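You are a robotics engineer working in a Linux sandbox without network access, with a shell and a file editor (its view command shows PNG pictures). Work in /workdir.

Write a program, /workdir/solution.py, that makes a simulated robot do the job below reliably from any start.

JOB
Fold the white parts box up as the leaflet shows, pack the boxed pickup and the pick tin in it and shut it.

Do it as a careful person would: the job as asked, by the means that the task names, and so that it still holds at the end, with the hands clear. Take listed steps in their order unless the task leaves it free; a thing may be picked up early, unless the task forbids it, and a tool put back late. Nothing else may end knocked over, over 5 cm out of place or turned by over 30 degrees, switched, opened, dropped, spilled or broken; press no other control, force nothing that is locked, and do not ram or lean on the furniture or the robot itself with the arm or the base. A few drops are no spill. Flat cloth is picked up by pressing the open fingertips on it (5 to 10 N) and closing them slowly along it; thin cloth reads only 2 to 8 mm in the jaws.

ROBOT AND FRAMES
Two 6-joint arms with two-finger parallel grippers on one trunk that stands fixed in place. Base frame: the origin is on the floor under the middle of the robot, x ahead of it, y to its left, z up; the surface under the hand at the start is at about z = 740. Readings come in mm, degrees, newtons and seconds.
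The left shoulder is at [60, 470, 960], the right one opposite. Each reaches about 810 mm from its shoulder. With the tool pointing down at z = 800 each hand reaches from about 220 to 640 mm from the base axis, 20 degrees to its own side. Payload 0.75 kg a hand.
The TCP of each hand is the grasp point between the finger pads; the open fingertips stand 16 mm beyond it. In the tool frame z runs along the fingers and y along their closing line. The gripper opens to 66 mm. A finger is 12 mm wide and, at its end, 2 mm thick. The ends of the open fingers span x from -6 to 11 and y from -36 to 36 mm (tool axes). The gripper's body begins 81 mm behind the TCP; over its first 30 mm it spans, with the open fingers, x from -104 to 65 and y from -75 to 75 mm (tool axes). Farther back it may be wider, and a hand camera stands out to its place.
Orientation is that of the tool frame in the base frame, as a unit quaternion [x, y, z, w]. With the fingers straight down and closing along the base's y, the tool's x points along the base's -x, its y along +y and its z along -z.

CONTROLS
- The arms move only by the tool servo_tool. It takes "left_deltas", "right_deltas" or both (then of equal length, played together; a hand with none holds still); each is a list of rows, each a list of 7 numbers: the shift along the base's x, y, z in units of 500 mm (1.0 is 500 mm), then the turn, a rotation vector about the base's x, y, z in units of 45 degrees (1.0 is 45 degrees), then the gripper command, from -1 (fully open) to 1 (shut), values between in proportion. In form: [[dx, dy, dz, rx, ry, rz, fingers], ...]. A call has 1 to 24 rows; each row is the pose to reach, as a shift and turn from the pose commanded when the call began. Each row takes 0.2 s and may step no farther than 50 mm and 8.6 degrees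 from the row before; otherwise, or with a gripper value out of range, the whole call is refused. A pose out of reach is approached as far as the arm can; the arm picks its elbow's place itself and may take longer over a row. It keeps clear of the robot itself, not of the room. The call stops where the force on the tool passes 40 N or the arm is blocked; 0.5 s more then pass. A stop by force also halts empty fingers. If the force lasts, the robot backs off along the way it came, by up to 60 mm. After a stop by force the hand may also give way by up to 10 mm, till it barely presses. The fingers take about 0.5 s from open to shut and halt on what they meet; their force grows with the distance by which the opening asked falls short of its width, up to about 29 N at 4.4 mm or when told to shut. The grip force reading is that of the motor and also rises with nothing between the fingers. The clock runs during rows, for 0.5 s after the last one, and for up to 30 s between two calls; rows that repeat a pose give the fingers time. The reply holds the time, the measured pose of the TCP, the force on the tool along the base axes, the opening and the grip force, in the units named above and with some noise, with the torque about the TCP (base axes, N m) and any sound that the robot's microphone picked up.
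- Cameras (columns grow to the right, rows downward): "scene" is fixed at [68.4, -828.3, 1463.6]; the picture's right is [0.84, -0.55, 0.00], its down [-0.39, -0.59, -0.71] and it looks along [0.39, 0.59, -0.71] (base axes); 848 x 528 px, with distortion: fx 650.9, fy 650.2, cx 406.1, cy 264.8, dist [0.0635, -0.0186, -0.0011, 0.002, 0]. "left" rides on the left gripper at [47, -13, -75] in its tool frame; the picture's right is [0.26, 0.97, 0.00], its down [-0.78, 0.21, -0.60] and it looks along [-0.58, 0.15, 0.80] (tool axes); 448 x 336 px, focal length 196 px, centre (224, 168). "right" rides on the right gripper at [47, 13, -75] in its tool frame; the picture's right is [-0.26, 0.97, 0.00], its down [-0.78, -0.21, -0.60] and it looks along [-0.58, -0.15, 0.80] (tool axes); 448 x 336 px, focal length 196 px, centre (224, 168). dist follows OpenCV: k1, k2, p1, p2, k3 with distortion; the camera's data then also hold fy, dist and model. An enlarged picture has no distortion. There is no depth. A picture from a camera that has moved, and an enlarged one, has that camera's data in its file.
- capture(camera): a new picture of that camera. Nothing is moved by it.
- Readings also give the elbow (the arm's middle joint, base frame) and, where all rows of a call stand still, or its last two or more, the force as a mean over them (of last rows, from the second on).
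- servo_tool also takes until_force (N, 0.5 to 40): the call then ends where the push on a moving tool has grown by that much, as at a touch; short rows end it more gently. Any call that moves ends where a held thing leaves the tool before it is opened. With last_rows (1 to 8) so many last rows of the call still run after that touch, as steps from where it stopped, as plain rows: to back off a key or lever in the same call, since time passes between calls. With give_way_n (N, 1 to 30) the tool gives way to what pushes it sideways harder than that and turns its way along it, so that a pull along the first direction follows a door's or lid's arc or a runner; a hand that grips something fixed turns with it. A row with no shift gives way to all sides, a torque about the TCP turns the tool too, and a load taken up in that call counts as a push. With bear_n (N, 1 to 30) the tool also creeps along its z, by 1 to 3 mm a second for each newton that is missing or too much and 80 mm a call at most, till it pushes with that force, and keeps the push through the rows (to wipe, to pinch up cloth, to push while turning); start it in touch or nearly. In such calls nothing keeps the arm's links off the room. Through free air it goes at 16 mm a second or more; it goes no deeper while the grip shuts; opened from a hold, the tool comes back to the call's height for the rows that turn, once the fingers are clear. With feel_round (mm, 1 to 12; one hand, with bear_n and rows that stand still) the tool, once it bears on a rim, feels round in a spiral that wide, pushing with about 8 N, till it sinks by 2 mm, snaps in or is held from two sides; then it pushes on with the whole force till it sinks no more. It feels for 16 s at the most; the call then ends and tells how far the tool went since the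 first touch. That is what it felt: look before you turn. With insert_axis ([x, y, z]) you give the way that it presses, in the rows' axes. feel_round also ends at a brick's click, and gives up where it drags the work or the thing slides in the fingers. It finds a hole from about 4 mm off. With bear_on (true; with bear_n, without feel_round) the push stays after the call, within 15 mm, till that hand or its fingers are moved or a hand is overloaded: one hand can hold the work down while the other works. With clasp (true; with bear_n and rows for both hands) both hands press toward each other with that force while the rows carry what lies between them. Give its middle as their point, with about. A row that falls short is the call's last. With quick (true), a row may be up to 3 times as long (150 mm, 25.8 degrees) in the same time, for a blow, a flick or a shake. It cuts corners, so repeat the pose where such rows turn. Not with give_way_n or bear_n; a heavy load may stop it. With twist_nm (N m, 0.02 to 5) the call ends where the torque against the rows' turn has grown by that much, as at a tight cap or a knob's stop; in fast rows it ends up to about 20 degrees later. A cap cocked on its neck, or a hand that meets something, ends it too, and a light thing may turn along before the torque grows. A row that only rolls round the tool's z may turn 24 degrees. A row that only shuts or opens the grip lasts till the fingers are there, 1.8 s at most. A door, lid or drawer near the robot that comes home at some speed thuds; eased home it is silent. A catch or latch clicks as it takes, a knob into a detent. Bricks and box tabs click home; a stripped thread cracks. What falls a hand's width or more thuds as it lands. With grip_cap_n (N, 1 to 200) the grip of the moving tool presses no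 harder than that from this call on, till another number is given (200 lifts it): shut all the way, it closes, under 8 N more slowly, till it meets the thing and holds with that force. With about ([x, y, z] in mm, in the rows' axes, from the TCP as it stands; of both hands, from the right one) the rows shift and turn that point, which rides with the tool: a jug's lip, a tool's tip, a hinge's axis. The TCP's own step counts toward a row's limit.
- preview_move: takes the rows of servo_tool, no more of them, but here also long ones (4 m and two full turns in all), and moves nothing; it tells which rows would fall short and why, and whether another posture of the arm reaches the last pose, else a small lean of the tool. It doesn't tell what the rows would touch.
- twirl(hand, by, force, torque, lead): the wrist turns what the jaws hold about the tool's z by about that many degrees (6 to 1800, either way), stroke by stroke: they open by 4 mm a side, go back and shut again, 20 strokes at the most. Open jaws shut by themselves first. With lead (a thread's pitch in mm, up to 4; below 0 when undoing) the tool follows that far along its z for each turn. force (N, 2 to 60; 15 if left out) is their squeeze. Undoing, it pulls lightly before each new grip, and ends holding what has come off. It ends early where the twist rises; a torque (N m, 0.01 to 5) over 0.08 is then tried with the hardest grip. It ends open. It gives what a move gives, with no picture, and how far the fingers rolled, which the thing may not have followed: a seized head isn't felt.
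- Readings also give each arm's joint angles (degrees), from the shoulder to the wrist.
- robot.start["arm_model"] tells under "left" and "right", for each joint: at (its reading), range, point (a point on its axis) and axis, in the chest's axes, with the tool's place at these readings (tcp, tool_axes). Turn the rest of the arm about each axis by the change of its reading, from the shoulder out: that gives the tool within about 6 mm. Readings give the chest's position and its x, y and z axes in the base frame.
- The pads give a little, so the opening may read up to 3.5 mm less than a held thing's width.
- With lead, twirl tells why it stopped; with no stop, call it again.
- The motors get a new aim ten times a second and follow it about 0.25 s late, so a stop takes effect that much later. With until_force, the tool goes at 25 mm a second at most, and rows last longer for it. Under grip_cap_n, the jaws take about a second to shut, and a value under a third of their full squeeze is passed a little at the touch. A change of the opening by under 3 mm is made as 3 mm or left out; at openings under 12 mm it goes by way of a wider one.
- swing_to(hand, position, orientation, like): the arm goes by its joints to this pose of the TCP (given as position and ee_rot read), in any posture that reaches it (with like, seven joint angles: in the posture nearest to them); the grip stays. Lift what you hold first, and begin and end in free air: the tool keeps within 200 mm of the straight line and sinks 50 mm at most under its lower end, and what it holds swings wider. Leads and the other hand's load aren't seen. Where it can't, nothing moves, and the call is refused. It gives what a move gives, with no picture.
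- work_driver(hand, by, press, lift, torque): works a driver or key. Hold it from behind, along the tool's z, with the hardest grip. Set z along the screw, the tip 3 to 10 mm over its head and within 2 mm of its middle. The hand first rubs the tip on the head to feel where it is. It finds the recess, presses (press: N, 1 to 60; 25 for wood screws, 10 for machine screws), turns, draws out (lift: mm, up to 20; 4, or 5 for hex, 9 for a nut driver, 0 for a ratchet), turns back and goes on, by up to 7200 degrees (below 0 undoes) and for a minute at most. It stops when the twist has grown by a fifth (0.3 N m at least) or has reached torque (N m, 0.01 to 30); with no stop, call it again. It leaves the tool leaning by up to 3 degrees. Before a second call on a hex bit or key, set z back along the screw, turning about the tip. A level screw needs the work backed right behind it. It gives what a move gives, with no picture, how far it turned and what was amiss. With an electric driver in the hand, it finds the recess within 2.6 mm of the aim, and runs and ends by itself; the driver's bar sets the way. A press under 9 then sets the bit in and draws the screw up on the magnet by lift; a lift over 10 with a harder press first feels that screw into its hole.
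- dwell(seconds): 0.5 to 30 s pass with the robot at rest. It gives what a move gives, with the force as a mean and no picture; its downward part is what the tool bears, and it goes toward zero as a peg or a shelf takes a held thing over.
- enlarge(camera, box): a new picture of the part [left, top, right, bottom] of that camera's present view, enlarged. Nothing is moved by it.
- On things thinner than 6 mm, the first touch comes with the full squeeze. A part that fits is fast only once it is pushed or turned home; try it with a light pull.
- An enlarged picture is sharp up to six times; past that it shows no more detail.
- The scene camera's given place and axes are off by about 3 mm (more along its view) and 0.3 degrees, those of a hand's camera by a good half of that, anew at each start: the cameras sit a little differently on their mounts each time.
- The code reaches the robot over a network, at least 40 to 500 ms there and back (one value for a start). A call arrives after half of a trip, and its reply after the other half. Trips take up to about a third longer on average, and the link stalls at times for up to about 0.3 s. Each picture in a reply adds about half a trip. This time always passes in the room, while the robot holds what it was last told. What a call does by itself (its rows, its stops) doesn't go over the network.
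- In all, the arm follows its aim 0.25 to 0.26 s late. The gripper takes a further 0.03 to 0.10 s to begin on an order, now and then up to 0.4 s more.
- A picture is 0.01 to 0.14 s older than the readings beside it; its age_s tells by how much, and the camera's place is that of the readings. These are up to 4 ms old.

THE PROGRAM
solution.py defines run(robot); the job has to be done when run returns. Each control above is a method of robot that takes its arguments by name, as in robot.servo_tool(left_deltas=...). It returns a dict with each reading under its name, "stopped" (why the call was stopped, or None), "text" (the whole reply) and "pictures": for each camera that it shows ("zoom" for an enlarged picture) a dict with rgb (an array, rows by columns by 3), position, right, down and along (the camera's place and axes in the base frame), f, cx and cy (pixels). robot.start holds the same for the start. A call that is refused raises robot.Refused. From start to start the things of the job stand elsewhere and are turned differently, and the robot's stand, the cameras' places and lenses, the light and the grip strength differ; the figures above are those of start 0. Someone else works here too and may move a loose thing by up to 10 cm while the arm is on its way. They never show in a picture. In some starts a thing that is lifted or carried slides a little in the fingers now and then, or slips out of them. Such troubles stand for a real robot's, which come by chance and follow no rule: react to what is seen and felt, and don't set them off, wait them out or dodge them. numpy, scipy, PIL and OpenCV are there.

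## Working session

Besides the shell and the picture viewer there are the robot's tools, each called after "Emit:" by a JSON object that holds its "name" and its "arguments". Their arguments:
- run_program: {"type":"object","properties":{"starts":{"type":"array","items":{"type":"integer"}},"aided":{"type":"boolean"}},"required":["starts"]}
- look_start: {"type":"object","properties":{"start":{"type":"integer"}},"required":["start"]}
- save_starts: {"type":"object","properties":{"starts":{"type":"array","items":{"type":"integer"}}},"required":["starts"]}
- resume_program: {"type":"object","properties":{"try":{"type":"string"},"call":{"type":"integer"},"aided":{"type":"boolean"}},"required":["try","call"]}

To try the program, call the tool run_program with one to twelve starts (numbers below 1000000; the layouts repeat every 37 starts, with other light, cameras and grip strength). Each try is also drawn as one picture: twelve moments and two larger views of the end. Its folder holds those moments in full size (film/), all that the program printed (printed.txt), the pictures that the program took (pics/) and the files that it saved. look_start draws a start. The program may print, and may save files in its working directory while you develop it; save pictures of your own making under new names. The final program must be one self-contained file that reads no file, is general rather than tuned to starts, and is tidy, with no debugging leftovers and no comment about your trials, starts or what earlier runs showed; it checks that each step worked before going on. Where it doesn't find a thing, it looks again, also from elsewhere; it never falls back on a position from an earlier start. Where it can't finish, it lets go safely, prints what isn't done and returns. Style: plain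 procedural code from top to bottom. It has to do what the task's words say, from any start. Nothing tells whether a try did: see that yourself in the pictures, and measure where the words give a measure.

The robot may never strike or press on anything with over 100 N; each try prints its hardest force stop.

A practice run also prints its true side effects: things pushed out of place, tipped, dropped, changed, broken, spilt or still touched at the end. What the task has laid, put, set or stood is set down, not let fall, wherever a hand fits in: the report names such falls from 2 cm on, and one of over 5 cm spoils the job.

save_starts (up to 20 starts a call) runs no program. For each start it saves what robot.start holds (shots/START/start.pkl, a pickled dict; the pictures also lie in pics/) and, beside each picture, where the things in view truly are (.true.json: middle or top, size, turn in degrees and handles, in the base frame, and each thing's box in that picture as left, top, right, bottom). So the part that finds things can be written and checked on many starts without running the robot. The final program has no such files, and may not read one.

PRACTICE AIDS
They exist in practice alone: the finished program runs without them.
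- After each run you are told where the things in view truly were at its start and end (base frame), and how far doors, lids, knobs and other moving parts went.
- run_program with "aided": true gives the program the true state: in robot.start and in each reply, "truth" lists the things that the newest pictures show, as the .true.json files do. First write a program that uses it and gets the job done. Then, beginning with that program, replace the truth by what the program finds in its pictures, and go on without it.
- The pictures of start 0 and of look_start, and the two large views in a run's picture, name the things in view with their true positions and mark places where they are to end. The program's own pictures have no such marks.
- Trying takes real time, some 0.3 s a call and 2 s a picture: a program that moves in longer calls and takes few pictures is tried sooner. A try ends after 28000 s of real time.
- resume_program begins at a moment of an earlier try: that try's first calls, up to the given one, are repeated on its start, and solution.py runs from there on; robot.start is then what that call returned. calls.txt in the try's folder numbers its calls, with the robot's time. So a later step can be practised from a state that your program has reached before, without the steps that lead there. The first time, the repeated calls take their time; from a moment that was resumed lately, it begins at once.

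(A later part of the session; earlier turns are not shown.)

Emit:
{"name": "run_program", "arguments": {"starts": [20,21,22,23,24,25,26,27,28,29,30,31]}}

```text
start 20: the program ran to its end; ended at 1751 s after 851 calls; force stops 0; side effects: none; picture: runs/075_start20/film.png
truly, at the start (base frame, mm): white parts box middle [412.0, -108.0, 741.0], turned 159.0 degrees; boxed pickup middle [570.0, 203.0, 750.0], turned -9.0 degrees; white parts box inside top [412.0, -109.0, 743.0], turned 159.0 degrees; pick tin middle [411.0, 214.0, 749.0], turned -64.0 degrees; green power plug middle [433.0, 338.0, 745.0], turned -90.0 degrees; green power plug middle [433.0, 402.0, 745.0], turned -90.0 degrees; green power lead middle [340.0, 371.0, 743.0]; white parts box right side middle [308.0, -67.0, 741.0], turned to 0.0 degrees (shut 90.0, open 0.0); red jack plug middle [423.0, 477.0, 747.0], turned -90.0 degrees; white parts box right back ear middle [269.0, -166.0, 741.0], turned to 0.0 degrees (shut 90.0, open 0.0); white parts box back wall middle [373.0, -208.0, 741.0], turned to -0.0 degrees (shut 90.0, open 0.0); white parts box right front ear middle [347.0, 33.0, 741.0], turned to -0.0 degrees (shut 90.0, open 0.0); white parts box front wall middle [451.0, -8.0, 741.0], turned to -0.0 degrees (shut 90.0, open 0.0); white parts box right lid wing middle [240.0, -269.0, 741.0], turned to 0.0 degrees (shut 90.0, open 0.0); white parts box inner wall middle [472.0, 45.0, 741.0], turned to -0.0 degrees (shut 90.0, open 0.0); white parts box lid middle [336.0, -303.0, 741.0], turned to 0.0 degrees (shut 90.0, open 0.0)
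truly, at the end (base frame, mm): white parts box middle [395.0, -36.0, 741.0], turned -177.0 degrees; white parts box inside top [395.0, -37.0, 743.0], turned -177.0 degrees; red jack plug middle [423.0, 477.0, 747.0], turned -90.0 degrees; green power lead middle [340.0, 371.0, 743.0]; bush nut middle [291.0, -605.0, 753.0], turned -90.0 degrees; green power plug middle [433.0, 402.0, 745.0], turned -90.0 degrees; bush nut middle [291.0, -647.0, 753.0], turned -90.0 degrees; green power plug middle [433.0, 338.0, 745.0], turned -90.0 degrees; bush nut middle [291.0, -689.0, 753.0], turned -90.0 degrees; peg board middle [274.0, -710.0, 749.0], turned -90.0 degrees; white parts box right back ear middle [342.0, -117.0, 767.0], turned to 89.5 degrees (shut 90.0, open 0.0); white parts box back wall middle [400.0, -118.0, 767.0], turned to 87.9 degrees (shut 90.0, open 0.0)
truly, parts that move: white parts box right side turns from 90 (shut) to 0 (open) degrees: 0 at the start, 0 to 155.4 on the way, 89.7 at the end; white parts box right back ear turns from 90 (shut) to 0 (open) degrees: 0 at the start, -51.5 to 172 on the way, 89.5 at the end; white parts box back wall turns from 90 (shut) to 0 (open) degrees: -0 at the start, -0.1 to 90.7 on the way, 87.9 at the end; white parts box right front ear turns from 90 (shut) to 0 (open) degrees: -0 at the start, -51.2 to 172 on the way, 89.6 at the end; white parts box front wall turns from 90 (shut) to 0 (open) degrees: -0 at the start, -0.2 to 90.6 on the way, 89.4 at the end; white parts box right lid wing turns from 90 (shut) to 0 (open) degrees: 0 at the start, 0 to 172 on the way, 92.2 at the end; white parts box inner wall turns from 90 (shut) to 0 (open) degrees: -0 at the start, -0.3 to 109.8 on the way, 88.1 at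 the end; white parts box lid turns from 90 (shut) to 0 (open) degrees: 0 at the start, -0.3 to 94.5 on the way, 94.5 at the end
The box is folded, packed and shut.

start 21: the program ran to its end; ended at 1665 s after 836 calls; force stops 1, the hardest at 40 N; side effects: none; picture: runs/075_start21/film.png
truly, at the start (base frame, mm): white parts box middle [474.0, -54.0, 741.0], turned -172.0 degrees; boxed pickup middle [476.0, 183.0, 750.0], turned 33.0 degrees; white parts box inside top [474.0, -56.0, 743.0], turned -172.0 degrees; pick tin middle [309.0, 109.0, 749.0], turned 102.0 degrees; white parts box right back ear middle [379.0, -176.0, 741.0], turned to 0.0 degrees (shut 90.0, open 0.0); white parts box right side middle [363.0, -71.0, 741.0], turned to 0.0 degrees (shut 90.0, open 0.0); white parts box back wall middle [489.0, -160.0, 741.0], turned to -0.0 degrees (shut 90.0, open 0.0); white parts box right lid wing middle [404.0, -279.0, 741.0], turned to 0.0 degrees (shut 90.0, open 0.0); green power lead middle [390.0, 321.0, 743.0]; white parts box lid middle [504.0, -261.0, 741.0], turned to 0.0 degrees (shut 90.0, open 0.0); white parts box inner wall middle [450.0, 109.0, 741.0], turned to -0.0 degrees (shut 90.0, open 0.0); green power plug middle [483.0, 288.0, 745.0], turned -90.0 degrees; white parts box wall top middle [454.0, 80.0, 741.0], turned to -0.0 degrees (shut 90.0, open 0.0); white parts box right front ear middle [348.0, 36.0, 741.0], turned to -0.0 degrees (shut 90.0, open 0.0); white parts box front wall middle [458.0, 52.0, 741.0], turned to -0.0 degrees (shut 90.0, open 0.0); green power plug middle [483.0, 352.0, 745.0], turned -90.0 degrees
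truly, at the end (base frame, mm): white parts box middle [387.0, -42.0, 741.0], turned -177.0 degrees; white parts box inside top [387.0, -44.0, 743.0], turned -177.0 degrees; red jack plug middle [473.0, 427.0, 747.0], turned -90.0 degrees; green power lead middle [390.0, 321.0, 743.0]; bush nut middle [341.0, -655.0, 753.0], turned -90.0 degrees; green power plug middle [483.0, 352.0, 745.0], turned -90.0 degrees; bush nut middle [341.0, -697.0, 753.0], turned -90.0 degrees; green power plug middle [483.0, 288.0, 745.0], turned -90.0 degrees; bush nut middle [341.0, -739.0, 753.0], turned -90.0 degrees; peg board middle [324.0, -760.0, 749.0], turned -90.0 degrees; white parts box right back ear middle [333.0, -123.0, 767.0], turned to 89.5 degrees (shut 90.0, open 0.0); white parts box back wall middle [391.0, -125.0, 767.0], turned to 87.7 degrees (shut 90.0, open 0.0)
truly, parts that move: white parts box right back ear turns from 90 (shut) to 0 (open) degrees: 0 at the start, -54.4 to 172 on the way, 89.5 at the end; white parts box right side turns from 90 (shut) to 0 (open) degrees: 0 at the start, 0 to 156.3 on the way, 90 at the end; white parts box back wall turns from 90 (shut) to 0 (open) degrees: -0 at the start, -0.3 to 90.6 on the way, 87.7 at the end; white parts box right lid wing turns from 90 (shut) to 0 (open) degrees: 0 at the start, 0 to 172 on the way, 90.8 at the end; white parts box lid turns from 90 (shut) to 0 (open) degrees: 0 at the start, -0.2 to 94.9 on the way, 94.8 at the end; white parts box inner wall turns from 90 (shut) to 0 (open) degrees: -0 at the start, -0.2 to 109 on the way, 85 at the end; white parts box wall top turns from 90 (shut) to 0 (open) degrees: -0 at the start, -0 to 97.9 on the way, 94.2 at the end; white parts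 box right front ear turns from 90 (shut) to 0 (open) degrees: -0 at the start, -54.1 to 172 on the way, 89.6 at the end
The box is folded, packed and shut.

start 22: the program ran to its end; ended at 1651 s after 753 calls; force stops 0; side effects: none; picture: runs/075_start22/film.png
truly, at the start (base frame, mm): white parts box middle [468.0, -185.0, 741.0], turned 179.0 degrees; boxed pickup middle [516.0, 120.0, 750.0], turned -164.0 degrees; white parts box inside top [468.0, -186.0, 743.0], turned 179.0 degrees; pick tin middle [540.0, 231.0, 749.0], turned -120.0 degrees; white parts box right side middle [356.0, -182.0, 741.0], turned to 0.0 degrees (shut 90.0, open 0.0); white parts box right front ear middle [359.0, -74.0, 741.0], turned to 0.0 degrees (shut 90.0, open 0.0); white parts box right back ear middle [353.0, -289.0, 741.0], turned to 0.0 degrees (shut 90.0, open 0.0); white parts box front wall middle [471.0, -77.0, 741.0], turned to -0.0 degrees (shut 90.0, open 0.0); white parts box wall top middle [471.0, -49.0, 741.0], turned to -0.0 degrees (shut 90.0, open 0.0); red jack plug middle [523.0, 527.0, 747.0], turned -90.0 degrees; white parts box back wall middle [465.0, -292.0, 741.0], turned to -0.0 degrees (shut 90.0, open 0.0); white parts box inner wall middle [472.0, -20.0, 741.0], turned to -0.0 degrees (shut 90.0, open 0.0); white parts box right lid wing middle [361.0, -395.0, 741.0], turned to 0.0 degrees (shut 90.0, open 0.0); green power lead middle [440.0, 421.0, 743.0]; white parts box left side middle [580.0, -188.0, 741.0], turned to 0.0 degrees (shut 90.0, open 0.0); green power plug middle [533.0, 452.0, 745.0], turned -90.0 degrees
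truly, at the end (base frame, mm): white parts box middle [405.0, -44.0, 741.0], turned -179.0 degrees; white parts box inside top [405.0, -45.0, 743.0], turned -179.0 degrees; bush nut middle [391.0, -555.0, 753.0], turned -90.0 degrees; bush nut middle [391.0, -597.0, 753.0], turned -90.0 degrees; green power lead middle [440.0, 421.0, 743.0]; peg board middle [374.0, -660.0, 749.0], turned -90.0 degrees; red jack plug middle [523.0, 527.0, 747.0], turned -90.0 degrees; green power plug middle [533.0, 452.0, 745.0], turned -90.0 degrees; green power plug middle [533.0, 388.0, 745.0], turned -90.0 degrees; white parts box back wall middle [407.0, -126.0, 767.0], turned to 87.7 degrees (shut 90.0, open 0.0); machine head middle [377.0, -833.0, 759.0], turned 90.0 degrees
truly, parts that move: white parts box right side turns from 90 (shut) to 0 (open) degrees: 0 at the start, 0 to 155.9 on the way, 89.8 at the end; white parts box right front ear turns from 90 (shut) to 0 (open) degrees: 0 at the start, -52.8 to 172 on the way, 89.6 at the end; white parts box right back ear turns from 90 (shut) to 0 (open) degrees: 0 at the start, -53.1 to 172 on the way, 89.5 at the end; white parts box front wall turns from 90 (shut) to 0 (open) degrees: -0 at the start, -0.3 to 90.6 on the way, 89.4 at the end; white parts box wall top turns from 90 (shut) to 0 (open) degrees: -0 at the start, -0.2 to 97.3 on the way, 91 at the end; white parts box back wall turns from 90 (shut) to 0 (open) degrees: -0 at the start, -0.2 to 90.6 on the way, 87.7 at the end; white parts box inner wall turns from 90 (shut) to 0 (open) degrees: -0 at the start, -0 to 109.4 on the way, 88.2 at the end; white parts box right lid wing turns from 90 (shut) to 0 (open) degrees: 0 at the start, 0 to 172 on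 the way, 90.9 at the end
The box is folded, packed and shut.

start 23: the program ran to its end; ended at 1556 s after 751 calls; force stops 1, the hardest at 40 N; side effects: none; picture: runs/075_start23/film.png
truly, at the start (base frame, mm): white parts box middle [397.0, -102.0, 741.0], turned 179.0 degrees; boxed pickup middle [383.0, 270.0, 750.0], turned -114.0 degrees; white parts box inside top [397.0, -104.0, 743.0], turned 179.0 degrees; pick tin middle [516.0, 239.0, 749.0], turned 179.0 degrees; white parts box right side middle [285.0, -100.0, 741.0], turned to -0.0 degrees (shut 90.0, open 0.0); white parts box right back ear middle [283.0, -206.0, 741.0], turned to 0.0 degrees (shut 90.0, open 0.0); white parts box back wall middle [395.0, -209.0, 741.0], turned to -0.0 degrees (shut 90.0, open 0.0); white parts box inner wall middle [401.0, 62.0, 741.0], turned to -0.0 degrees (shut 90.0, open 0.0); white parts box right front ear middle [288.0, 8.0, 741.0], turned to -0.0 degrees (shut 90.0, open 0.0); white parts box wall top middle [401.0, 34.0, 741.0], turned to -0.0 degrees (shut 90.0, open 0.0); white parts box front wall middle [400.0, 5.0, 741.0], turned to -0.0 degrees (shut 90.0, open 0.0); white parts box right lid wing middle [291.0, -312.0, 741.0], turned to 0.0 degrees (shut 90.0, open 0.0); white parts box left side middle [510.0, -105.0, 741.0], turned to 0.0 degrees (shut 90.0, open 0.0); white parts box lid middle [393.0, -311.0, 741.0], turned to 0.0 degrees (shut 90.0, open 0.0); white parts box left back ear middle [507.0, -212.0, 741.0], turned to 0.0 degrees (shut 90.0, open 0.0); white parts box left front ear middle [512.0, 3.0, 741.0], turned to -0.0 degrees (shut 90.0, open 0.0)
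truly, at the end (base frame, mm): white parts box middle [392.0, -42.0, 741.0], turned 180.0 degrees; white parts box inside top [392.0, -44.0, 743.0], turned 180.0 degrees; bush nut middle [341.0, -555.0, 753.0], turned -90.0 degrees; green power lead middle [390.0, 421.0, 743.0]; bush nut middle [341.0, -597.0, 753.0], turned -90.0 degrees; bush nut middle [341.0, -639.0, 753.0], turned -90.0 degrees; red jack plug middle [473.0, 527.0, 747.0], turned -90.0 degrees; green power plug middle [483.0, 452.0, 745.0], turned -90.0 degrees; peg board middle [324.0, -660.0, 749.0], turned -90.0 degrees; green power plug middle [483.0, 388.0, 745.0], turned -90.0 degrees; white parts box right back ear middle [334.0, -120.0, 767.0], turned to 89.5 degrees (shut 90.0, open 0.0); white parts box back wall middle [392.0, -125.0, 767.0], turned to 87.7 degrees (shut 90.0, open 0.0); machine head middle [326.0, -833.0, 759.0], turned 90.0 degrees
truly, parts that move: white parts box right side turns from 90 (shut) to 0 (open) degrees: -0 at the start, -0 to 156.1 on the way, 90.1 at the end; white parts box right back ear turns from 90 (shut) to 0 (open) degrees: 0 at the start, -53.6 to 172 on the way, 89.5 at the end; white parts box back wall turns from 90 (shut) to 0 (open) degrees: -0 at the start, -0.1 to 90.6 on the way, 87.7 at the end; white parts box inner wall turns from 90 (shut) to 0 (open) degrees: -0 at the start, -0 to 107.6 on the way, 85.5 at the end; white parts box right front ear turns from 90 (shut) to 0 (open) degrees: -0 at the start, -53.3 to 172 on the way, 89.6 at the end; white parts box wall top turns from 90 (shut) to 0 (open) degrees: -0 at the start, -0.3 to 97.6 on the way, 93.7 at the end; white parts box front wall turns from 90 (shut) to 0 (open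) degrees: -0 at the start, -0.2 to 90.5 on the way, 89.5 at the end; white parts box right lid wing turns from 90 (shut) to 0 (open) degrees: 0 at the start, 0 to 172 on the way, 92 at the end
The box is folded, packed and shut.

start 24: the program ran to its end; ended at 1651 s after 815 calls; force stops 0; side effects: none; picture: runs/075_start24/film.png
truly, at the start (base frame, mm): white parts box middle [324.0, -196.0, 741.0], turned 178.0 degrees; boxed pickup middle [340.0, 98.0, 750.0], turned -65.0 degrees; white parts box inside top [324.0, -198.0, 743.0], turned 178.0 degrees; pick tin middle [422.0, 219.0, 749.0], turned 151.0 degrees; white parts box inner wall middle [329.0, -32.0, 741.0], turned to -0.0 degrees (shut 90.0, open 0.0); white parts box left side middle [436.0, -199.0, 741.0], turned to 0.0 degrees (shut 90.0, open 0.0); white parts box wall top middle [328.0, -60.0, 741.0], turned to -0.0 degrees (shut 90.0, open 0.0); white parts box back wall middle [321.0, -303.0, 741.0], turned to -0.0 degrees (shut 90.0, open 0.0); white parts box front wall middle [327.0, -89.0, 741.0], turned to -0.0 degrees (shut 90.0, open 0.0); white parts box left back ear middle [433.0, -306.0, 741.0], turned to 0.0 degrees (shut 90.0, open 0.0); white parts box left front ear middle [439.0, -92.0, 741.0], turned to -0.0 degrees (shut 90.0, open 0.0); white parts box right side middle [212.0, -193.0, 741.0], turned to -0.0 degrees (shut 90.0, open 0.0); white parts box right front ear middle [215.0, -85.0, 741.0], turned to -0.0 degrees (shut 90.0, open 0.0); white parts box right back ear middle [209.0, -300.0, 741.0], turned to 0.0 degrees (shut 90.0, open 0.0); leaflet middle [638.0, -267.0, 873.0], turned -91.0 degrees; white parts box lid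 middle [318.0, -405.0, 741.0], turned to 0.0 degrees (shut 90.0, open 0.0)
truly, at the end (base frame, mm): white parts box middle [396.0, -46.0, 741.0], turned -180.0 degrees; white parts box inside top [396.0, -48.0, 743.0], turned -180.0 degrees; red jack plug middle [373.0, 427.0, 747.0], turned -90.0 degrees; green power plug middle [383.0, 352.0, 745.0], turned -90.0 degrees; green power lead middle [290.0, 321.0, 743.0]; bush nut middle [241.0, -655.0, 753.0], turned -90.0 degrees; green power plug middle [383.0, 288.0, 745.0], turned -90.0 degrees; bush nut middle [241.0, -697.0, 753.0], turned -90.0 degrees; bush nut middle [241.0, -739.0, 753.0], turned -90.0 degrees; peg board middle [224.0, -760.0, 749.0], turned -90.0 degrees; white parts box back wall middle [396.0, -129.0, 767.0], turned to 87.7 degrees (shut 90.0, open 0.0); leaflet middle [638.0, -267.0, 873.0], turned -91.0 degrees; wiring chart middle [686.0, 600.0, 873.0], turned -90.0 degrees
truly, parts that move: white parts box inner wall turns from 90 (shut) to 0 (open) degrees: -0 at the start, -0.1 to 109.7 on the way, 85 at the end; white parts box left side turns from 90 (shut) to 0 (open) degrees: 0 at the start, 0 to 152.9 on the way, 89.7 at the end; white parts box wall top turns from 90 (shut) to 0 (open) degrees: -0 at the start, -0.3 to 96.2 on the way, 94.2 at the end; white parts box back wall turns from 90 (shut) to 0 (open) degrees: -0 at the start, -0.4 to 90.6 on the way, 87.7 at the end; white parts box front wall turns from 90 (shut) to 0 (open) degrees: -0 at the start, -0.2 to 90.6 on the way, 89.5 at the end; white parts box left back ear turns from 90 (shut) to 0 (open) degrees: 0 at the start, -42 to 172 on the way, 89.5 at the end; white parts box left front ear turns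 from 90 (shut) to 0 (open) degrees: -0 at the start, -41.7 to 172 on the way, 89.6 at the end; white parts box right side turns from 90 (shut) to 0 (open) degrees: -0 at the start, -0 to 154.5 on the way, 89.7 at the end
The box is folded, packed and shut.

start 25: the program ran to its end; ended at 1623 s after 761 calls; force stops 0; side effects: none; picture: runs/075_start25/film.png
truly, at the start (base frame, mm): white parts box middle [430.0, -174.0, 741.0], turned -179.0 degrees; boxed pickup middle [453.0, 136.0, 750.0], turned 97.0 degrees; white parts box inside top [430.0, -176.0, 743.0], turned -179.0 degrees; pick tin middle [278.0, 24.0, 749.0], turned 30.0 degrees; white parts box back wall middle [432.0, -281.0, 741.0], turned to -0.0 degrees (shut 90.0, open 0.0); white parts box lid middle [434.0, -383.0, 741.0], turned to 0.0 degrees (shut 90.0, open 0.0); white parts box inner wall middle [427.0, -10.0, 741.0], turned to -0.0 degrees (shut 90.0, open 0.0); white parts box left back ear middle [544.0, -279.0, 741.0], turned to 0.0 degrees (shut 90.0, open 0.0); white parts box left lid wing middle [536.0, -385.0, 741.0], turned to 0.0 degrees (shut 90.0, open 0.0); white parts box wall top middle [427.0, -38.0, 741.0], turned to -0.0 degrees (shut 90.0, open 0.0); white parts box right back ear middle [320.0, -283.0, 741.0], turned to 0.0 degrees (shut 90.0, open 0.0); white parts box right front ear middle [316.0, -69.0, 741.0], turned to -0.0 degrees (shut 90.0, open 0.0); white parts box right lid wing middle [333.0, -389.0, 741.0], turned to 0.0 degrees (shut 90.0, open 0.0); white parts box front wall middle [428.0, -67.0, 741.0], turned to -0.0 degrees (shut 90.0, open 0.0); white parts box lid flap middle [436.0, -481.0, 741.0],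 turned to 0.0 degrees (shut 90.0, open 0.0); white parts box left side middle [542.0, -172.0, 741.0], turned to 0.0 degrees (shut 90.0, open 0.0)
truly, at the end (base frame, mm): white parts box middle [392.0, -45.0, 741.0], turned -179.0 degrees; white parts box inside top [392.0, -46.0, 743.0], turned -179.0 degrees; red jack plug middle [423.0, 427.0, 747.0], turned -90.0 degrees; green power lead middle [340.0, 321.0, 743.0]; green power plug middle [433.0, 352.0, 745.0], turned -90.0 degrees; bush nut middle [291.0, -655.0, 753.0], turned -90.0 degrees; bush nut middle [291.0, -697.0, 753.0], turned -90.0 degrees; green power plug middle [433.0, 288.0, 745.0], turned -90.0 degrees; bush nut middle [291.0, -739.0, 753.0], turned -90.0 degrees; peg board middle [274.0, -760.0, 749.0], turned -90.0 degrees; white parts box right back ear middle [335.0, -124.0, 767.0], turned to 89.5 degrees (shut 90.0, open 0.0); white parts box back wall middle [393.0, -127.0, 767.0], turned to 87.7 degrees (shut 90.0, open 0.0)
truly, parts that move: white parts box back wall turns from 90 (shut) to 0 (open) degrees: -0 at the start, -0.4 to 90.6 on the way, 87.7 at the end; white parts box lid turns from 90 (shut) to 0 (open) degrees: 0 at the start, -0.5 to 94.8 on the way, 94.6 at the end; white parts box inner wall turns from 90 (shut) to 0 (open) degrees: -0 at the start, -0 to 108.1 on the way, 84.7 at the end; white parts box left back ear turns from 90 (shut) to 0 (open) degrees: 0 at the start, -42.7 to 172 on the way, 89.5 at the end; white parts box left lid wing turns from 90 (shut) to 0 (open) degrees: 0 at the start, 0 to 172 on the way, 90.2 at the end; white parts box wall top turns from 90 (shut) to 0 (open) degrees: -0 at the start, -0.3 to 98 on the way, 94.5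 at the end; white parts box right back ear turns from 90 (shut) to 0 (open) degrees: 0 at the start, -58.6 to 172 on the way, 89.5 at the end; white parts box right front ear turns from 90 (shut) to 0 (open) degrees: -0 at the start, -58.3 to 172 on the way, 89.6 at the end
The box is folded, packed and shut.

start 26: the program ran to its end; ended at 1606 s after 767 calls; force stops 0; side effects: none; picture: runs/075_start26/film.png
truly, at the start (base frame, mm): white parts box middle [454.0, -173.0, 741.0], turned -153.0 degrees; boxed pickup middle [450.0, 178.0, 750.0], turned -52.0 degrees; white parts box inside top [455.0, -175.0, 743.0], turned -153.0 degrees; pick tin middle [486.0, 75.0, 749.0], turned 117.0 degrees; white parts box right side middle [354.0, -223.0, 741.0], turned to -0.0 degrees (shut 90.0, open 0.0); white parts box back wall middle [502.0, -269.0, 741.0], turned to -0.0 degrees (shut 90.0, open 0.0); white parts box right back ear middle [402.0, -319.0, 741.0], turned to 0.0 degrees (shut 90.0, open 0.0); white parts box front wall middle [406.0, -77.0, 741.0], turned to -0.0 degrees (shut 90.0, open 0.0); white parts box left side middle [554.0, -123.0, 741.0], turned to 0.0 degrees (shut 90.0, open 0.0); white parts box right front ear middle [305.0, -127.0, 741.0], turned to -0.0 degrees (shut 90.0, open 0.0); white parts box left back ear middle [602.0, -218.0, 741.0], turned to 0.0 degrees (shut 90.0, open 0.0); white parts box wall top middle [393.0, -51.0, 741.0], turned to -0.0 degrees (shut 90.0, open 0.0); white parts box inner wall middle [380.0, -26.0, 741.0], turned to -0.0 degrees (shut 90.0, open 0.0); white parts box lid middle [548.0, -360.0, 741.0], turned to 0.0 degrees (shut 90.0, open 0.0); white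 parts box right lid wing middle [458.0, -409.0, 741.0], turned to 0.0 degrees (shut 90.0, open 0.0); white parts box left front ear middle [506.0, -27.0, 741.0], turned to -0.0 degrees (shut 90.0, open 0.0)
truly, at the end (base frame, mm): white parts box middle [395.0, -41.0, 741.0], turned -180.0 degrees; white parts box inside top [395.0, -43.0, 743.0], turned -180.0 degrees; red jack plug middle [473.0, 427.0, 747.0], turned -90.0 degrees; green power lead middle [390.0, 321.0, 743.0]; bush nut middle [341.0, -655.0, 753.0], turned -90.0 degrees; green power plug middle [483.0, 352.0, 745.0], turned -90.0 degrees; bush nut middle [341.0, -697.0, 753.0], turned -90.0 degrees; green power plug middle [483.0, 288.0, 745.0], turned -90.0 degrees; bush nut middle [341.0, -739.0, 753.0], turned -90.0 degrees; peg board middle [324.0, -760.0, 749.0], turned -90.0 degrees; white parts box right back ear middle [337.0, -120.0, 767.0], turned to 89.5 degrees (shut 90.0, open 0.0); white parts box back wall middle [395.0, -124.0, 767.0], turned to 87.7 degrees (shut 90.0, open 0.0)
truly, parts that move: white parts box right side turns from 90 (shut) to 0 (open) degrees: -0 at the start, -0 to 155.9 on the way, 89.7 at the end; white parts box back wall turns from 90 (shut) to 0 (open) degrees: -0 at the start, -0.3 to 90.6 on the way, 87.7 at the end; white parts box right back ear turns from 90 (shut) to 0 (open) degrees: 0 at the start, -53.8 to 172 on the way, 89.5 at the end; white parts box front wall turns from 90 (shut) to 0 (open) degrees: -0 at the start, -0.2 to 90.6 on the way, 89.4 at the end; white parts box left side turns from 90 (shut) to 0 (open) degrees: 0 at the start, 0 to 161.1 on the way, 89.7 at the end; white parts box right front ear turns from 90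 (shut) to 0 (open) degrees: -0 at the start, -53.5 to 172 on the way, 89.6 at the end; white parts box left back ear turns from 90 (shut) to 0 (open) degrees: 0 at the start, -71.3 to 172 on the way, 89.5 at the end; white parts box wall top turns from 90 (shut) to 0 (open) degrees: -0 at the start, -0.2 to 93.4 on the way, 92.1 at the end
The box is folded, packed and shut.

start 27: the program ran to its end; ended at 1669 s after 837 calls; force stops 2, the hardest at 40 N; side effects: none; picture: runs/075_start27/film.png
truly, at the start (base frame, mm): white parts box middle [382.0, -217.0, 741.0], turned -172.0 degrees; boxed pickup middle [504.0, 72.0, 750.0], turned -149.0 degrees; white parts box inside top [382.0, -219.0, 743.0], turned -172.0 degrees; pick tin middle [379.0, 107.0, 749.0], turned -143.0 degrees; white parts box back wall middle [396.0, -323.0, 741.0], turned to -0.0 degrees (shut 90.0, open 0.0); white parts box left back ear middle [507.0, -308.0, 741.0], turned to 0.0 degrees (shut 90.0, open 0.0); white parts box left side middle [493.0, -202.0, 741.0], turned to 0.0 degrees (shut 90.0, open 0.0); white parts box lid middle [410.0, -425.0, 741.0], turned to 0.0 degrees (shut 90.0, open 0.0); white parts box right back ear middle [285.0, -338.0, 741.0], turned to 0.0 degrees (shut 90.0, open 0.0); white parts box right side middle [271.0, -232.0, 741.0], turned to -0.0 degrees (shut 90.0, open 0.0); white parts box left lid wing middle [511.0, -414.0, 741.0], turned to 0.0 degrees (shut 90.0, open 0.0); white parts box front wall middle [368.0, -111.0, 741.0], turned to -0.0 degrees (shut 90.0, open 0.0); white parts box right lid wing middle [310.0, -441.0, 741.0], turned to 0.0 degrees (shut 90.0, open 0.0); white parts box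 left front ear middle [479.0, -96.0, 741.0], turned to -0.0 degrees (shut 90.0, open 0.0); white parts box wall top middle [364.0, -82.0, 741.0], turned to -0.0 degrees (shut 90.0, open 0.0); white parts box right front ear middle [257.0, -126.0, 741.0], turned to -0.0 degrees (shut 90.0, open 0.0)
truly, at the end (base frame, mm): white parts box middle [402.0, -44.0, 741.0], turned -179.0 degrees; white parts box inside top [402.0, -46.0, 743.0], turned -179.0 degrees; red jack plug middle [423.0, 427.0, 747.0], turned -90.0 degrees; green power lead middle [340.0, 321.0, 743.0]; green power plug middle [433.0, 352.0, 745.0], turned -90.0 degrees; bush nut middle [291.0, -655.0, 753.0], turned -90.0 degrees; bush nut middle [291.0, -697.0, 753.0], turned -90.0 degrees; green power plug middle [433.0, 288.0, 745.0], turned -90.0 degrees; bush nut middle [291.0, -739.0, 753.0], turned -90.0 degrees; peg board middle [274.0, -760.0, 749.0], turned -90.0 degrees; white parts box right back ear middle [346.0, -124.0, 767.0], turned to 89.6 degrees (shut 90.0, open 0.0); white parts box back wall middle [404.0, -127.0, 767.0], turned to 87.7 degrees (shut 90.0, open 0.0)
truly, parts that move: white parts box back wall turns from 90 (shut) to 0 (open) degrees: -0 at the start, -0.8 to 90.6 on the way, 87.7 at the end; white parts box left back ear turns from 90 (shut) to 0 (open) degrees: 0 at the start, -64 to 172 on the way, 89.5 at the end; white parts box left side turns from 90 (shut) to 0 (open) degrees: 0 at the start, 0 to 159.2 on the way, 89.9 at the end; white parts box lid turns from 90 (shut) to 0 (open) degrees: 0 at the start, -0.2 to 94.8 on the way, 94.8 at the end; white parts box right back ear turns from 90 (shut) to 0 (open) degrees: 0 at the start,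 -61.3 to 172 on the way, 89.6 at the end; white parts box right side turns from 90 (shut) to 0 (open) degrees: -0 at the start, -0 to 158.3 on the way, 89.7 at the end; white parts box left lid wing turns from 90 (shut) to 0 (open) degrees: 0 at the start, 0 to 170.7 on the way, 93.6 at the end; white parts box front wall turns from 90 (shut) to 0 (open) degrees: -0 at the start, -0.2 to 90.6 on the way, 89.4 at the end
The box is folded, packed and shut.

start 28: the program ran to its end; ended at 1904 s after 900 calls; force stops 0; side effects: none; picture: runs/075_start28/film.png
truly, at the start (base frame, mm): white parts box middle [376.0, -93.0, 741.0], turned -179.0 degrees; boxed pickup middle [507.0, 258.0, 750.0], turned 170.0 degrees; white parts box inside top [376.0, -95.0, 743.0], turned -179.0 degrees; pick tin middle [340.0, 172.0, 749.0], turned -44.0 degrees; white parts box inner wall middle [375.0, 72.0, 741.0], turned to -0.0 degrees (shut 90.0, open 0.0); white parts box wall top middle [375.0, 43.0, 741.0], turned to -0.0 degrees (shut 90.0, open 0.0); white parts box front wall middle [375.0, 14.0, 741.0], turned to -0.0 degrees (shut 90.0, open 0.0); white parts box back wall middle [377.0, -200.0, 741.0], turned to -0.0 degrees (shut 90.0, open 0.0); white parts box right side middle [264.0, -94.0, 741.0], turned to -0.0 degrees (shut 90.0, open 0.0); white parts box right back ear middle [265.0, -201.0, 741.0], turned to 0.0 degrees (shut 90.0, open 0.0); white parts box left front ear middle [487.0, 16.0, 741.0], turned to -0.0 degrees (shut 90.0, open 0.0); white parts box right front ear middle [263.0, 13.0, 741.0], turned to -0.0 degrees (shut 90.0, open 0.0); white parts box lid middle [378.0, -302.0, 741.0], turned to 0.0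 degrees (shut 90.0, open 0.0); white parts box left side middle [489.0, -92.0, 741.0], turned to 0.0 degrees (shut 90.0, open 0.0); white parts box right lid wing middle [277.0, -306.0, 741.0], turned to 0.0 degrees (shut 90.0, open 0.0); white parts box left back ear middle [489.0, -199.0, 741.0], turned to 0.0 degrees (shut 90.0, open 0.0)
truly, at the end (base frame, mm): white parts box middle [401.0, -40.0, 741.0], turned -178.0 degrees; white parts box inside top [401.0, -41.0, 743.0], turned -178.0 degrees; bush nut middle [341.0, -555.0, 753.0], turned -90.0 degrees; green power lead middle [390.0, 421.0, 743.0]; bush nut middle [341.0, -597.0, 753.0], turned -90.0 degrees; bush nut middle [341.0, -639.0, 753.0], turned -90.0 degrees; red jack plug middle [473.0, 527.0, 747.0], turned -90.0 degrees; green power plug middle [483.0, 452.0, 745.0], turned -90.0 degrees; peg board middle [324.0, -660.0, 749.0], turned -90.0 degrees; green power plug middle [483.0, 388.0, 745.0], turned -90.0 degrees; white parts box right back ear middle [346.0, -120.0, 767.0], turned to 89.5 degrees (shut 90.0, open 0.0); white parts box back wall middle [404.0, -122.0, 767.0], turned to 87.7 degrees (shut 90.0, open 0.0); machine head middle [327.0, -833.0, 759.0], turned 90.0 degrees
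truly, parts that move: white parts box inner wall turns from 90 (shut) to 0 (open) degrees: -0 at the start, -0 to 109 on the way, 85.2 at the end; white parts box wall top turns from 90 (shut) to 0 (open) degrees: -0 at the start, -0.3 to 97.3 on the way, 94 at the end; white parts box front wall turns from 90 (shut) to 0 (open) degrees: -0 at the start, -0.1 to 90.4 on the way, 89.5 at the end; white parts box back wall turns from 90 (shut) to 0 (open) degrees: -0 at the start, -0.4 to 90.6 on the way, 87.7 at the end; white parts box right side turns from 90 (shut) to 0 (open) degrees: -0 at the start, -0 to 157.1 on the way, 90.1 at the end; white parts box right back ear turns from 90 (shut) to 0 (open) degrees: 0 at the start, -56.8 to 172 on the way, 89.5 at the end; white parts box left front ear turns from 90 (shut) to 0 (open) degrees: -0 at the start, -40 to 172 on the way, 89.6 at the end; white parts box right front ear turns from 90 (shut) to 0 (open) degrees: -0 at the start, -56.5 to 172 on the way, 89.6 at the end
The box is folded, packed and shut.

start 29: the program ran to its end; ended at 1857 s after 888 calls; force stops 0; side effects: none; picture: runs/075_start29/film.png
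truly, at the start (base frame, mm): white parts box middle [374.0, -83.0, 741.0], turned 164.0 degrees; boxed pickup middle [577.0, 208.0, 750.0], turned 103.0 degrees; white parts box inside top [374.0, -85.0, 743.0], turned 164.0 degrees; pick tin middle [339.0, 214.0, 749.0], turned 31.0 degrees; white parts box right side middle [266.0, -53.0, 741.0], turned to -0.0 degrees (shut 90.0, open 0.0); white parts box right back ear middle [238.0, -156.0, 741.0], turned to 0.0 degrees (shut 90.0, open 0.0); white parts box back wall middle [345.0, -186.0, 741.0], turned to -0.0 degrees (shut 90.0, open 0.0); white parts box right front ear middle [295.0, 51.0, 741.0], turned to -0.0 degrees (shut 90.0, open 0.0); white parts box front wall middle [403.0, 20.0, 741.0], turned to -0.0 degrees (shut 90.0, open 0.0); white parts box wall top middle [411.0, 48.0, 741.0], turned to -0.0 degrees (shut 90.0, open 0.0); white parts box right lid wing middle [219.0, -260.0, 741.0], turned to 0.0 degrees (shut 90.0, open 0.0); white parts box left side middle [482.0, -113.0, 741.0], turned to 0.0 degrees (shut 90.0, open 0.0); white parts box lid middle [318.0, -284.0, 741.0], turned to 0.0 degrees (shut 90.0, open 0.0); white parts box inner wall middle [418.0, 76.0, 741.0], turned to -0.0 degrees (shut 90.0, open 0.0); white parts box left back ear middle [453.0, -216.0, 741.0], turned to 0.0 degrees (shut 90.0, open 0.0); white parts box left front ear middle [511.0, -9.0, 741.0], turned to -0.0 degrees (shut 90.0, open 0.0)
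truly, at the end (base frame, mm): white parts box middle [386.0, -31.0, 741.0], turned -177.0 degrees; white parts box inside top [386.0, -33.0, 743.0], turned -177.0 degrees; bush nut middle [291.0, -689.0, 753.0], turned -90.0 degrees; bush nut middle [291.0, -647.0, 753.0], turned -90.0 degrees; peg board middle [274.0, -710.0, 749.0], turned -90.0 degrees; red jack plug middle [423.0, 477.0, 747.0], turned -90.0 degrees; green power lead middle [340.0, 371.0, 743.0]; bush nut middle [291.0, -605.0, 753.0], turned -90.0 degrees; green power plug middle [433.0, 402.0, 745.0], turned -90.0 degrees; green power plug middle [433.0, 338.0, 745.0], turned -90.0 degrees; machine head middle [276.0, -883.0, 759.0], turned 90.0 degrees; machine head middle [276.0, -938.0, 759.0], turned 90.0 degrees; machine head middle [276.0, -993.0, 759.0], turned 90.0 degrees; machine head middle [276.0, -1048.0, 759.0], turned 90.0 degrees
truly, parts that move: white parts box right side turns from 90 (shut) to 0 (open) degrees: -0 at the start, -0 to 159.2 on the way, 91.1 at the end; white parts box right back ear turns from 90 (shut) to 0 (open) degrees: 0 at the start, -63.8 to 172 on the way, 89.6 at the end; white parts box back wall turns from 90 (shut) to 0 (open) degrees: -0 at the start, -0.4 to 90.6 on the way, 87.7 at the end; white parts box right front ear turns from 90 (shut) to 0 (open) degrees: -0 at the start, -63.5 to 172 on the way, 89.6 at the end; white parts box front wall turns from 90 (shut) to 0 (open) degrees: -0 at the start, -0.2 to 90.5 on the way, 89.4 at the end; white parts box wall top turns from 90 (shut) to 0 (open) degrees: -0 at the start, -0 to 90.8 on the way, 90.3 at the end; white parts box right lid wing turns from 90 (shut) to 0 (open) degrees: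 0 at the start, 0 to 170.9 on the way, 93.5 at the end; white parts box left side turns from 90 (shut) to 0 (open) degrees: 0 at the start, 0 to 159.7 on the way, 89.7 at the end
The box is folded, packed and shut.

start 30: the program ran to its end; ended at 168 s after 80 calls; force stops 0; side effects: po box front is still touched; picture: runs/075_start30/film.png
truly, at the start (base frame, mm): white parts box middle [370.0, -53.0, 741.0], turned -20.0 degrees; boxed pickup middle [490.0, 355.0, 750.0], turned 97.0 degrees; white parts box inside top [370.0, -52.0, 743.0], turned -20.0 degrees; pick tin middle [357.0, 333.0, 749.0], turned 160.0 degrees; white parts box back wall middle [407.0, 47.0, 741.0], turned to -0.0 degrees (shut 90.0, open 0.0); white parts box left side middle [265.0, -14.0, 741.0], turned to 0.0 degrees (shut 90.0, open 0.0); white parts box left back ear middle [302.0, 86.0, 741.0], turned to 0.0 degrees (shut 90.0, open 0.0); white parts box front wall middle [332.0, -154.0, 741.0], turned to -0.0 degrees (shut 90.0, open 0.0); white parts box right side middle [475.0, -93.0, 741.0], turned to -0.0 degrees (shut 90.0, open 0.0); green power plug middle [433.0, 438.0, 745.0], turned -90.0 degrees; white parts box right back ear middle [512.0, 8.0, 741.0], turned to 0.0 degrees (shut 90.0, open 0.0); white parts box left front ear middle [227.0, -115.0, 741.0], turned to -0.0 degrees (shut 90.0, open 0.0); white parts box wall top middle [322.0, -181.0, 741.0], turned to -0.0 degrees (shut 90.0, open 0.0); white parts box lid middle [443.0, 143.0, 741.0], turned to 0.0 degrees (shut 90.0, open 0.0); green power plug middle [433.0, 502.0, 745.0], turned -90.0 degrees; green power lead middle [340.0, 471.0, 743.0]
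truly, at the end (base frame, mm): white parts box middle [369.0, -51.0, 742.0], turned -21.0 degrees; boxed pickup middle [490.0, 355.0, 750.0], turned 97.0 degrees; white parts box inside top [370.0, -49.0, 743.0], turned -21.0 degrees; pick tin middle [357.0, 333.0, 749.0], turned 160.0 degrees; white parts box left front ear middle [226.0, -112.0, 742.0], turned to 0.0 degrees (shut 90.0, open 0.0); white parts box front wall middle [331.0, -151.0, 741.0], turned to -0.0 degrees (shut 90.0, open 0.0); white parts box wall top middle [321.0, -178.0, 741.0], turned to 0.5 degrees (shut 90.0, open 0.0); white parts box back wall middle [407.0, 49.0, 742.0], turned to -0.0 degrees (shut 90.0, open 0.0); white parts box inner wall middle [310.0, -205.0, 742.0], turned to -0.0 degrees (shut 90.0, open 0.0); white parts box left side middle [264.0, -11.0, 742.0], turned to 0.0 degrees (shut 90.0, open 0.0); white parts box lid middle [444.0, 145.0, 742.0], turned to 0.0 degrees (shut 90.0, open 0.0); white parts box left back ear middle [302.0, 89.0, 742.0], turned to -0.0 degrees (shut 90.0, open 0.0); white parts box right back ear middle [512.0, 9.0, 742.0], turned to -0.0 degrees (shut 90.0, open 0.0); white parts box left lid wing middle [350.0, 184.0, 741.0], turned to 0.0 degrees (shut 90.0, open 0.0); white parts box right lid wing middle [540.0, 111.0, 742.0], turned to 0.0 degrees (shut 90.0, open 0.0); white parts box right front ear middle [435.0, -191.0, 742.0], turned to 0.0 degrees (shut 90.0, open 0.0)
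truly, parts that move: white parts box back wall turns from 90 (shut) to 0 (open) degrees: -0 at the start, -0 to -0 on the way, -0 at the end; white parts box left side turns from 90 (shut) to 0 (open) degrees: 0 at the start, 0 to 0 on the way, 0 at the end; white parts box left back ear turns from 90 (shut) to 0 (open) degrees: 0 at the start, 0 to 0 on the way, -0 at the end; white parts box front wall turns from 90 (shut) to 0 (open) degrees: -0 at the start, -0.1 to -0 on the way, -0 at the end; white parts box right side turns from 90 (shut) to 0 (open) degrees: -0 at the start, -0 to -0 on the way, -0 at the end; white parts box right back ear turns from 90 (shut) to 0 (open) degrees: 0 at the start, 0 to 0 on the way, -0 at the end; white parts box left front ear turns from 90 (shut) to 0 (open) degrees: -0 at the start, -0 to -0 on the way, 0 at the end; white parts box wall top turns from 90 (shut) to 0 (open) degrees: -0 at the start, -0 to 0.5 on the way, 0.5 at the end
raise_sides: the right hand was stopped as it pressed
raise_sides: the right hand was stopped as it pressed
raise_sides: the right hand was stopped on its way
raise_sides: the right hand was stopped on its way
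Not done: raise sides, turn ears in, close front, raise wings and flap, pack, shut

start 31: the program ran to its end; ended at 1951 s after 803 calls; force stops 1, the hardest at 40 N; side effects: none; picture: runs/075_start31/film.png
truly, at the start (base frame, mm): white parts box middle [401.0, -63.0, 741.0], turned 168.0 degrees; boxed pickup middle [548.0, 286.0, 750.0], turned 122.0 degrees; white parts box inside top [400.0, -65.0, 743.0], turned 168.0 degrees; pick tin middle [330.0, 239.0, 749.0], turned 16.0 degrees; white parts box right side middle [291.0, -39.0, 741.0], turned to -0.0 degrees (shut 90.0, open 0.0); white parts box back wall middle [378.0, -168.0, 741.0], turned to -0.0 degrees (shut 90.0, open 0.0); green power plug middle [433.0, 438.0, 745.0], turned -90.0 degrees; white parts box right back ear middle [268.0, -143.0, 741.0], turned to 0.0 degrees (shut 90.0, open 0.0); white parts box front wall middle [424.0, 42.0, 741.0], turned to -0.0 degrees (shut 90.0, open 0.0); white parts box right front ear middle [314.0, 66.0, 741.0], turned to -0.0 degrees (shut 90.0, open 0.0); white parts box inner wall middle [436.0, 97.0, 741.0], turned to -0.0 degrees (shut 90.0, open 0.0); white parts box wall top middle [430.0, 70.0, 741.0], turned to -0.0 degrees (shut 90.0, open 0.0); white parts box left side middle [510.0, -87.0, 741.0], turned to 0.0 degrees (shut 90.0, open 0.0); white parts box left back ear middle [487.0, -192.0, 741.0], turned to 0.0 degrees (shut 90.0, open 0.0); green power plug middle [433.0, 502.0, 745.0], turned -90.0 degrees; green power lead middle [340.0, 471.0, 743.0]
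truly, at the end (base frame, mm): white parts box middle [401.0, -46.0, 741.0], turned 179.0 degrees; white parts box inside top [401.0, -48.0, 743.0], turned 179.0 degrees; bush nut middle [291.0, -505.0, 753.0], turned -90.0 degrees; bush nut middle [291.0, -547.0, 753.0], turned -90.0 degrees; green power lead middle [340.0, 471.0, 743.0]; bush nut middle [291.0, -589.0, 753.0], turned -90.0 degrees; green power plug middle [433.0, 438.0, 745.0], turned -90.0 degrees; green power plug middle [433.0, 502.0, 745.0], turned -90.0 degrees; peg board middle [274.0, -610.0, 749.0], turned -90.0 degrees; machine head middle [276.0, -783.0, 759.0], turned 90.0 degrees; white parts box back wall middle [399.0, -129.0, 767.0], turned to 87.7 degrees (shut 90.0, open 0.0)
truly, parts that move: white parts box right side turns from 90 (shut) to 0 (open) degrees: -0 at the start, -0 to 155.6 on the way, 90.6 at the end; white parts box back wall turns from 90 (shut) to 0 (open) degrees: -0 at the start, -0.5 to 90.6 on the way, 87.7 at the end; white parts box right back ear turns from 90 (shut) to 0 (open) degrees: 0 at the start, -52.9 to 172 on the way, 89.5 at the end; white parts box front wall turns from 90 (shut) to 0 (open) degrees: -0 at the start, -0.2 to 90.7 on the way, 89.5 at the end; white parts box right front ear turns from 90 (shut) to 0 (open) degrees: -0 at the start, -52.6 to 172 on the way, 89.6 at the end; white parts box inner wall turns from 90 (shut) to 0 (open) degrees: -0 at the start, -0.1 to 108.5 on the way, 85.1 at the end; white parts box wall top turns from 90 (shut) to 0 (open) degrees: -0 at the start, -0.2 to 97.4 on the way, 94 at the end; white parts box left side turns from 90 (shut) to 0 (open) degrees: 0 at the start, 0 to 155.7 on the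 way, 89.8 at the end
The box is folded, packed and shut.
```

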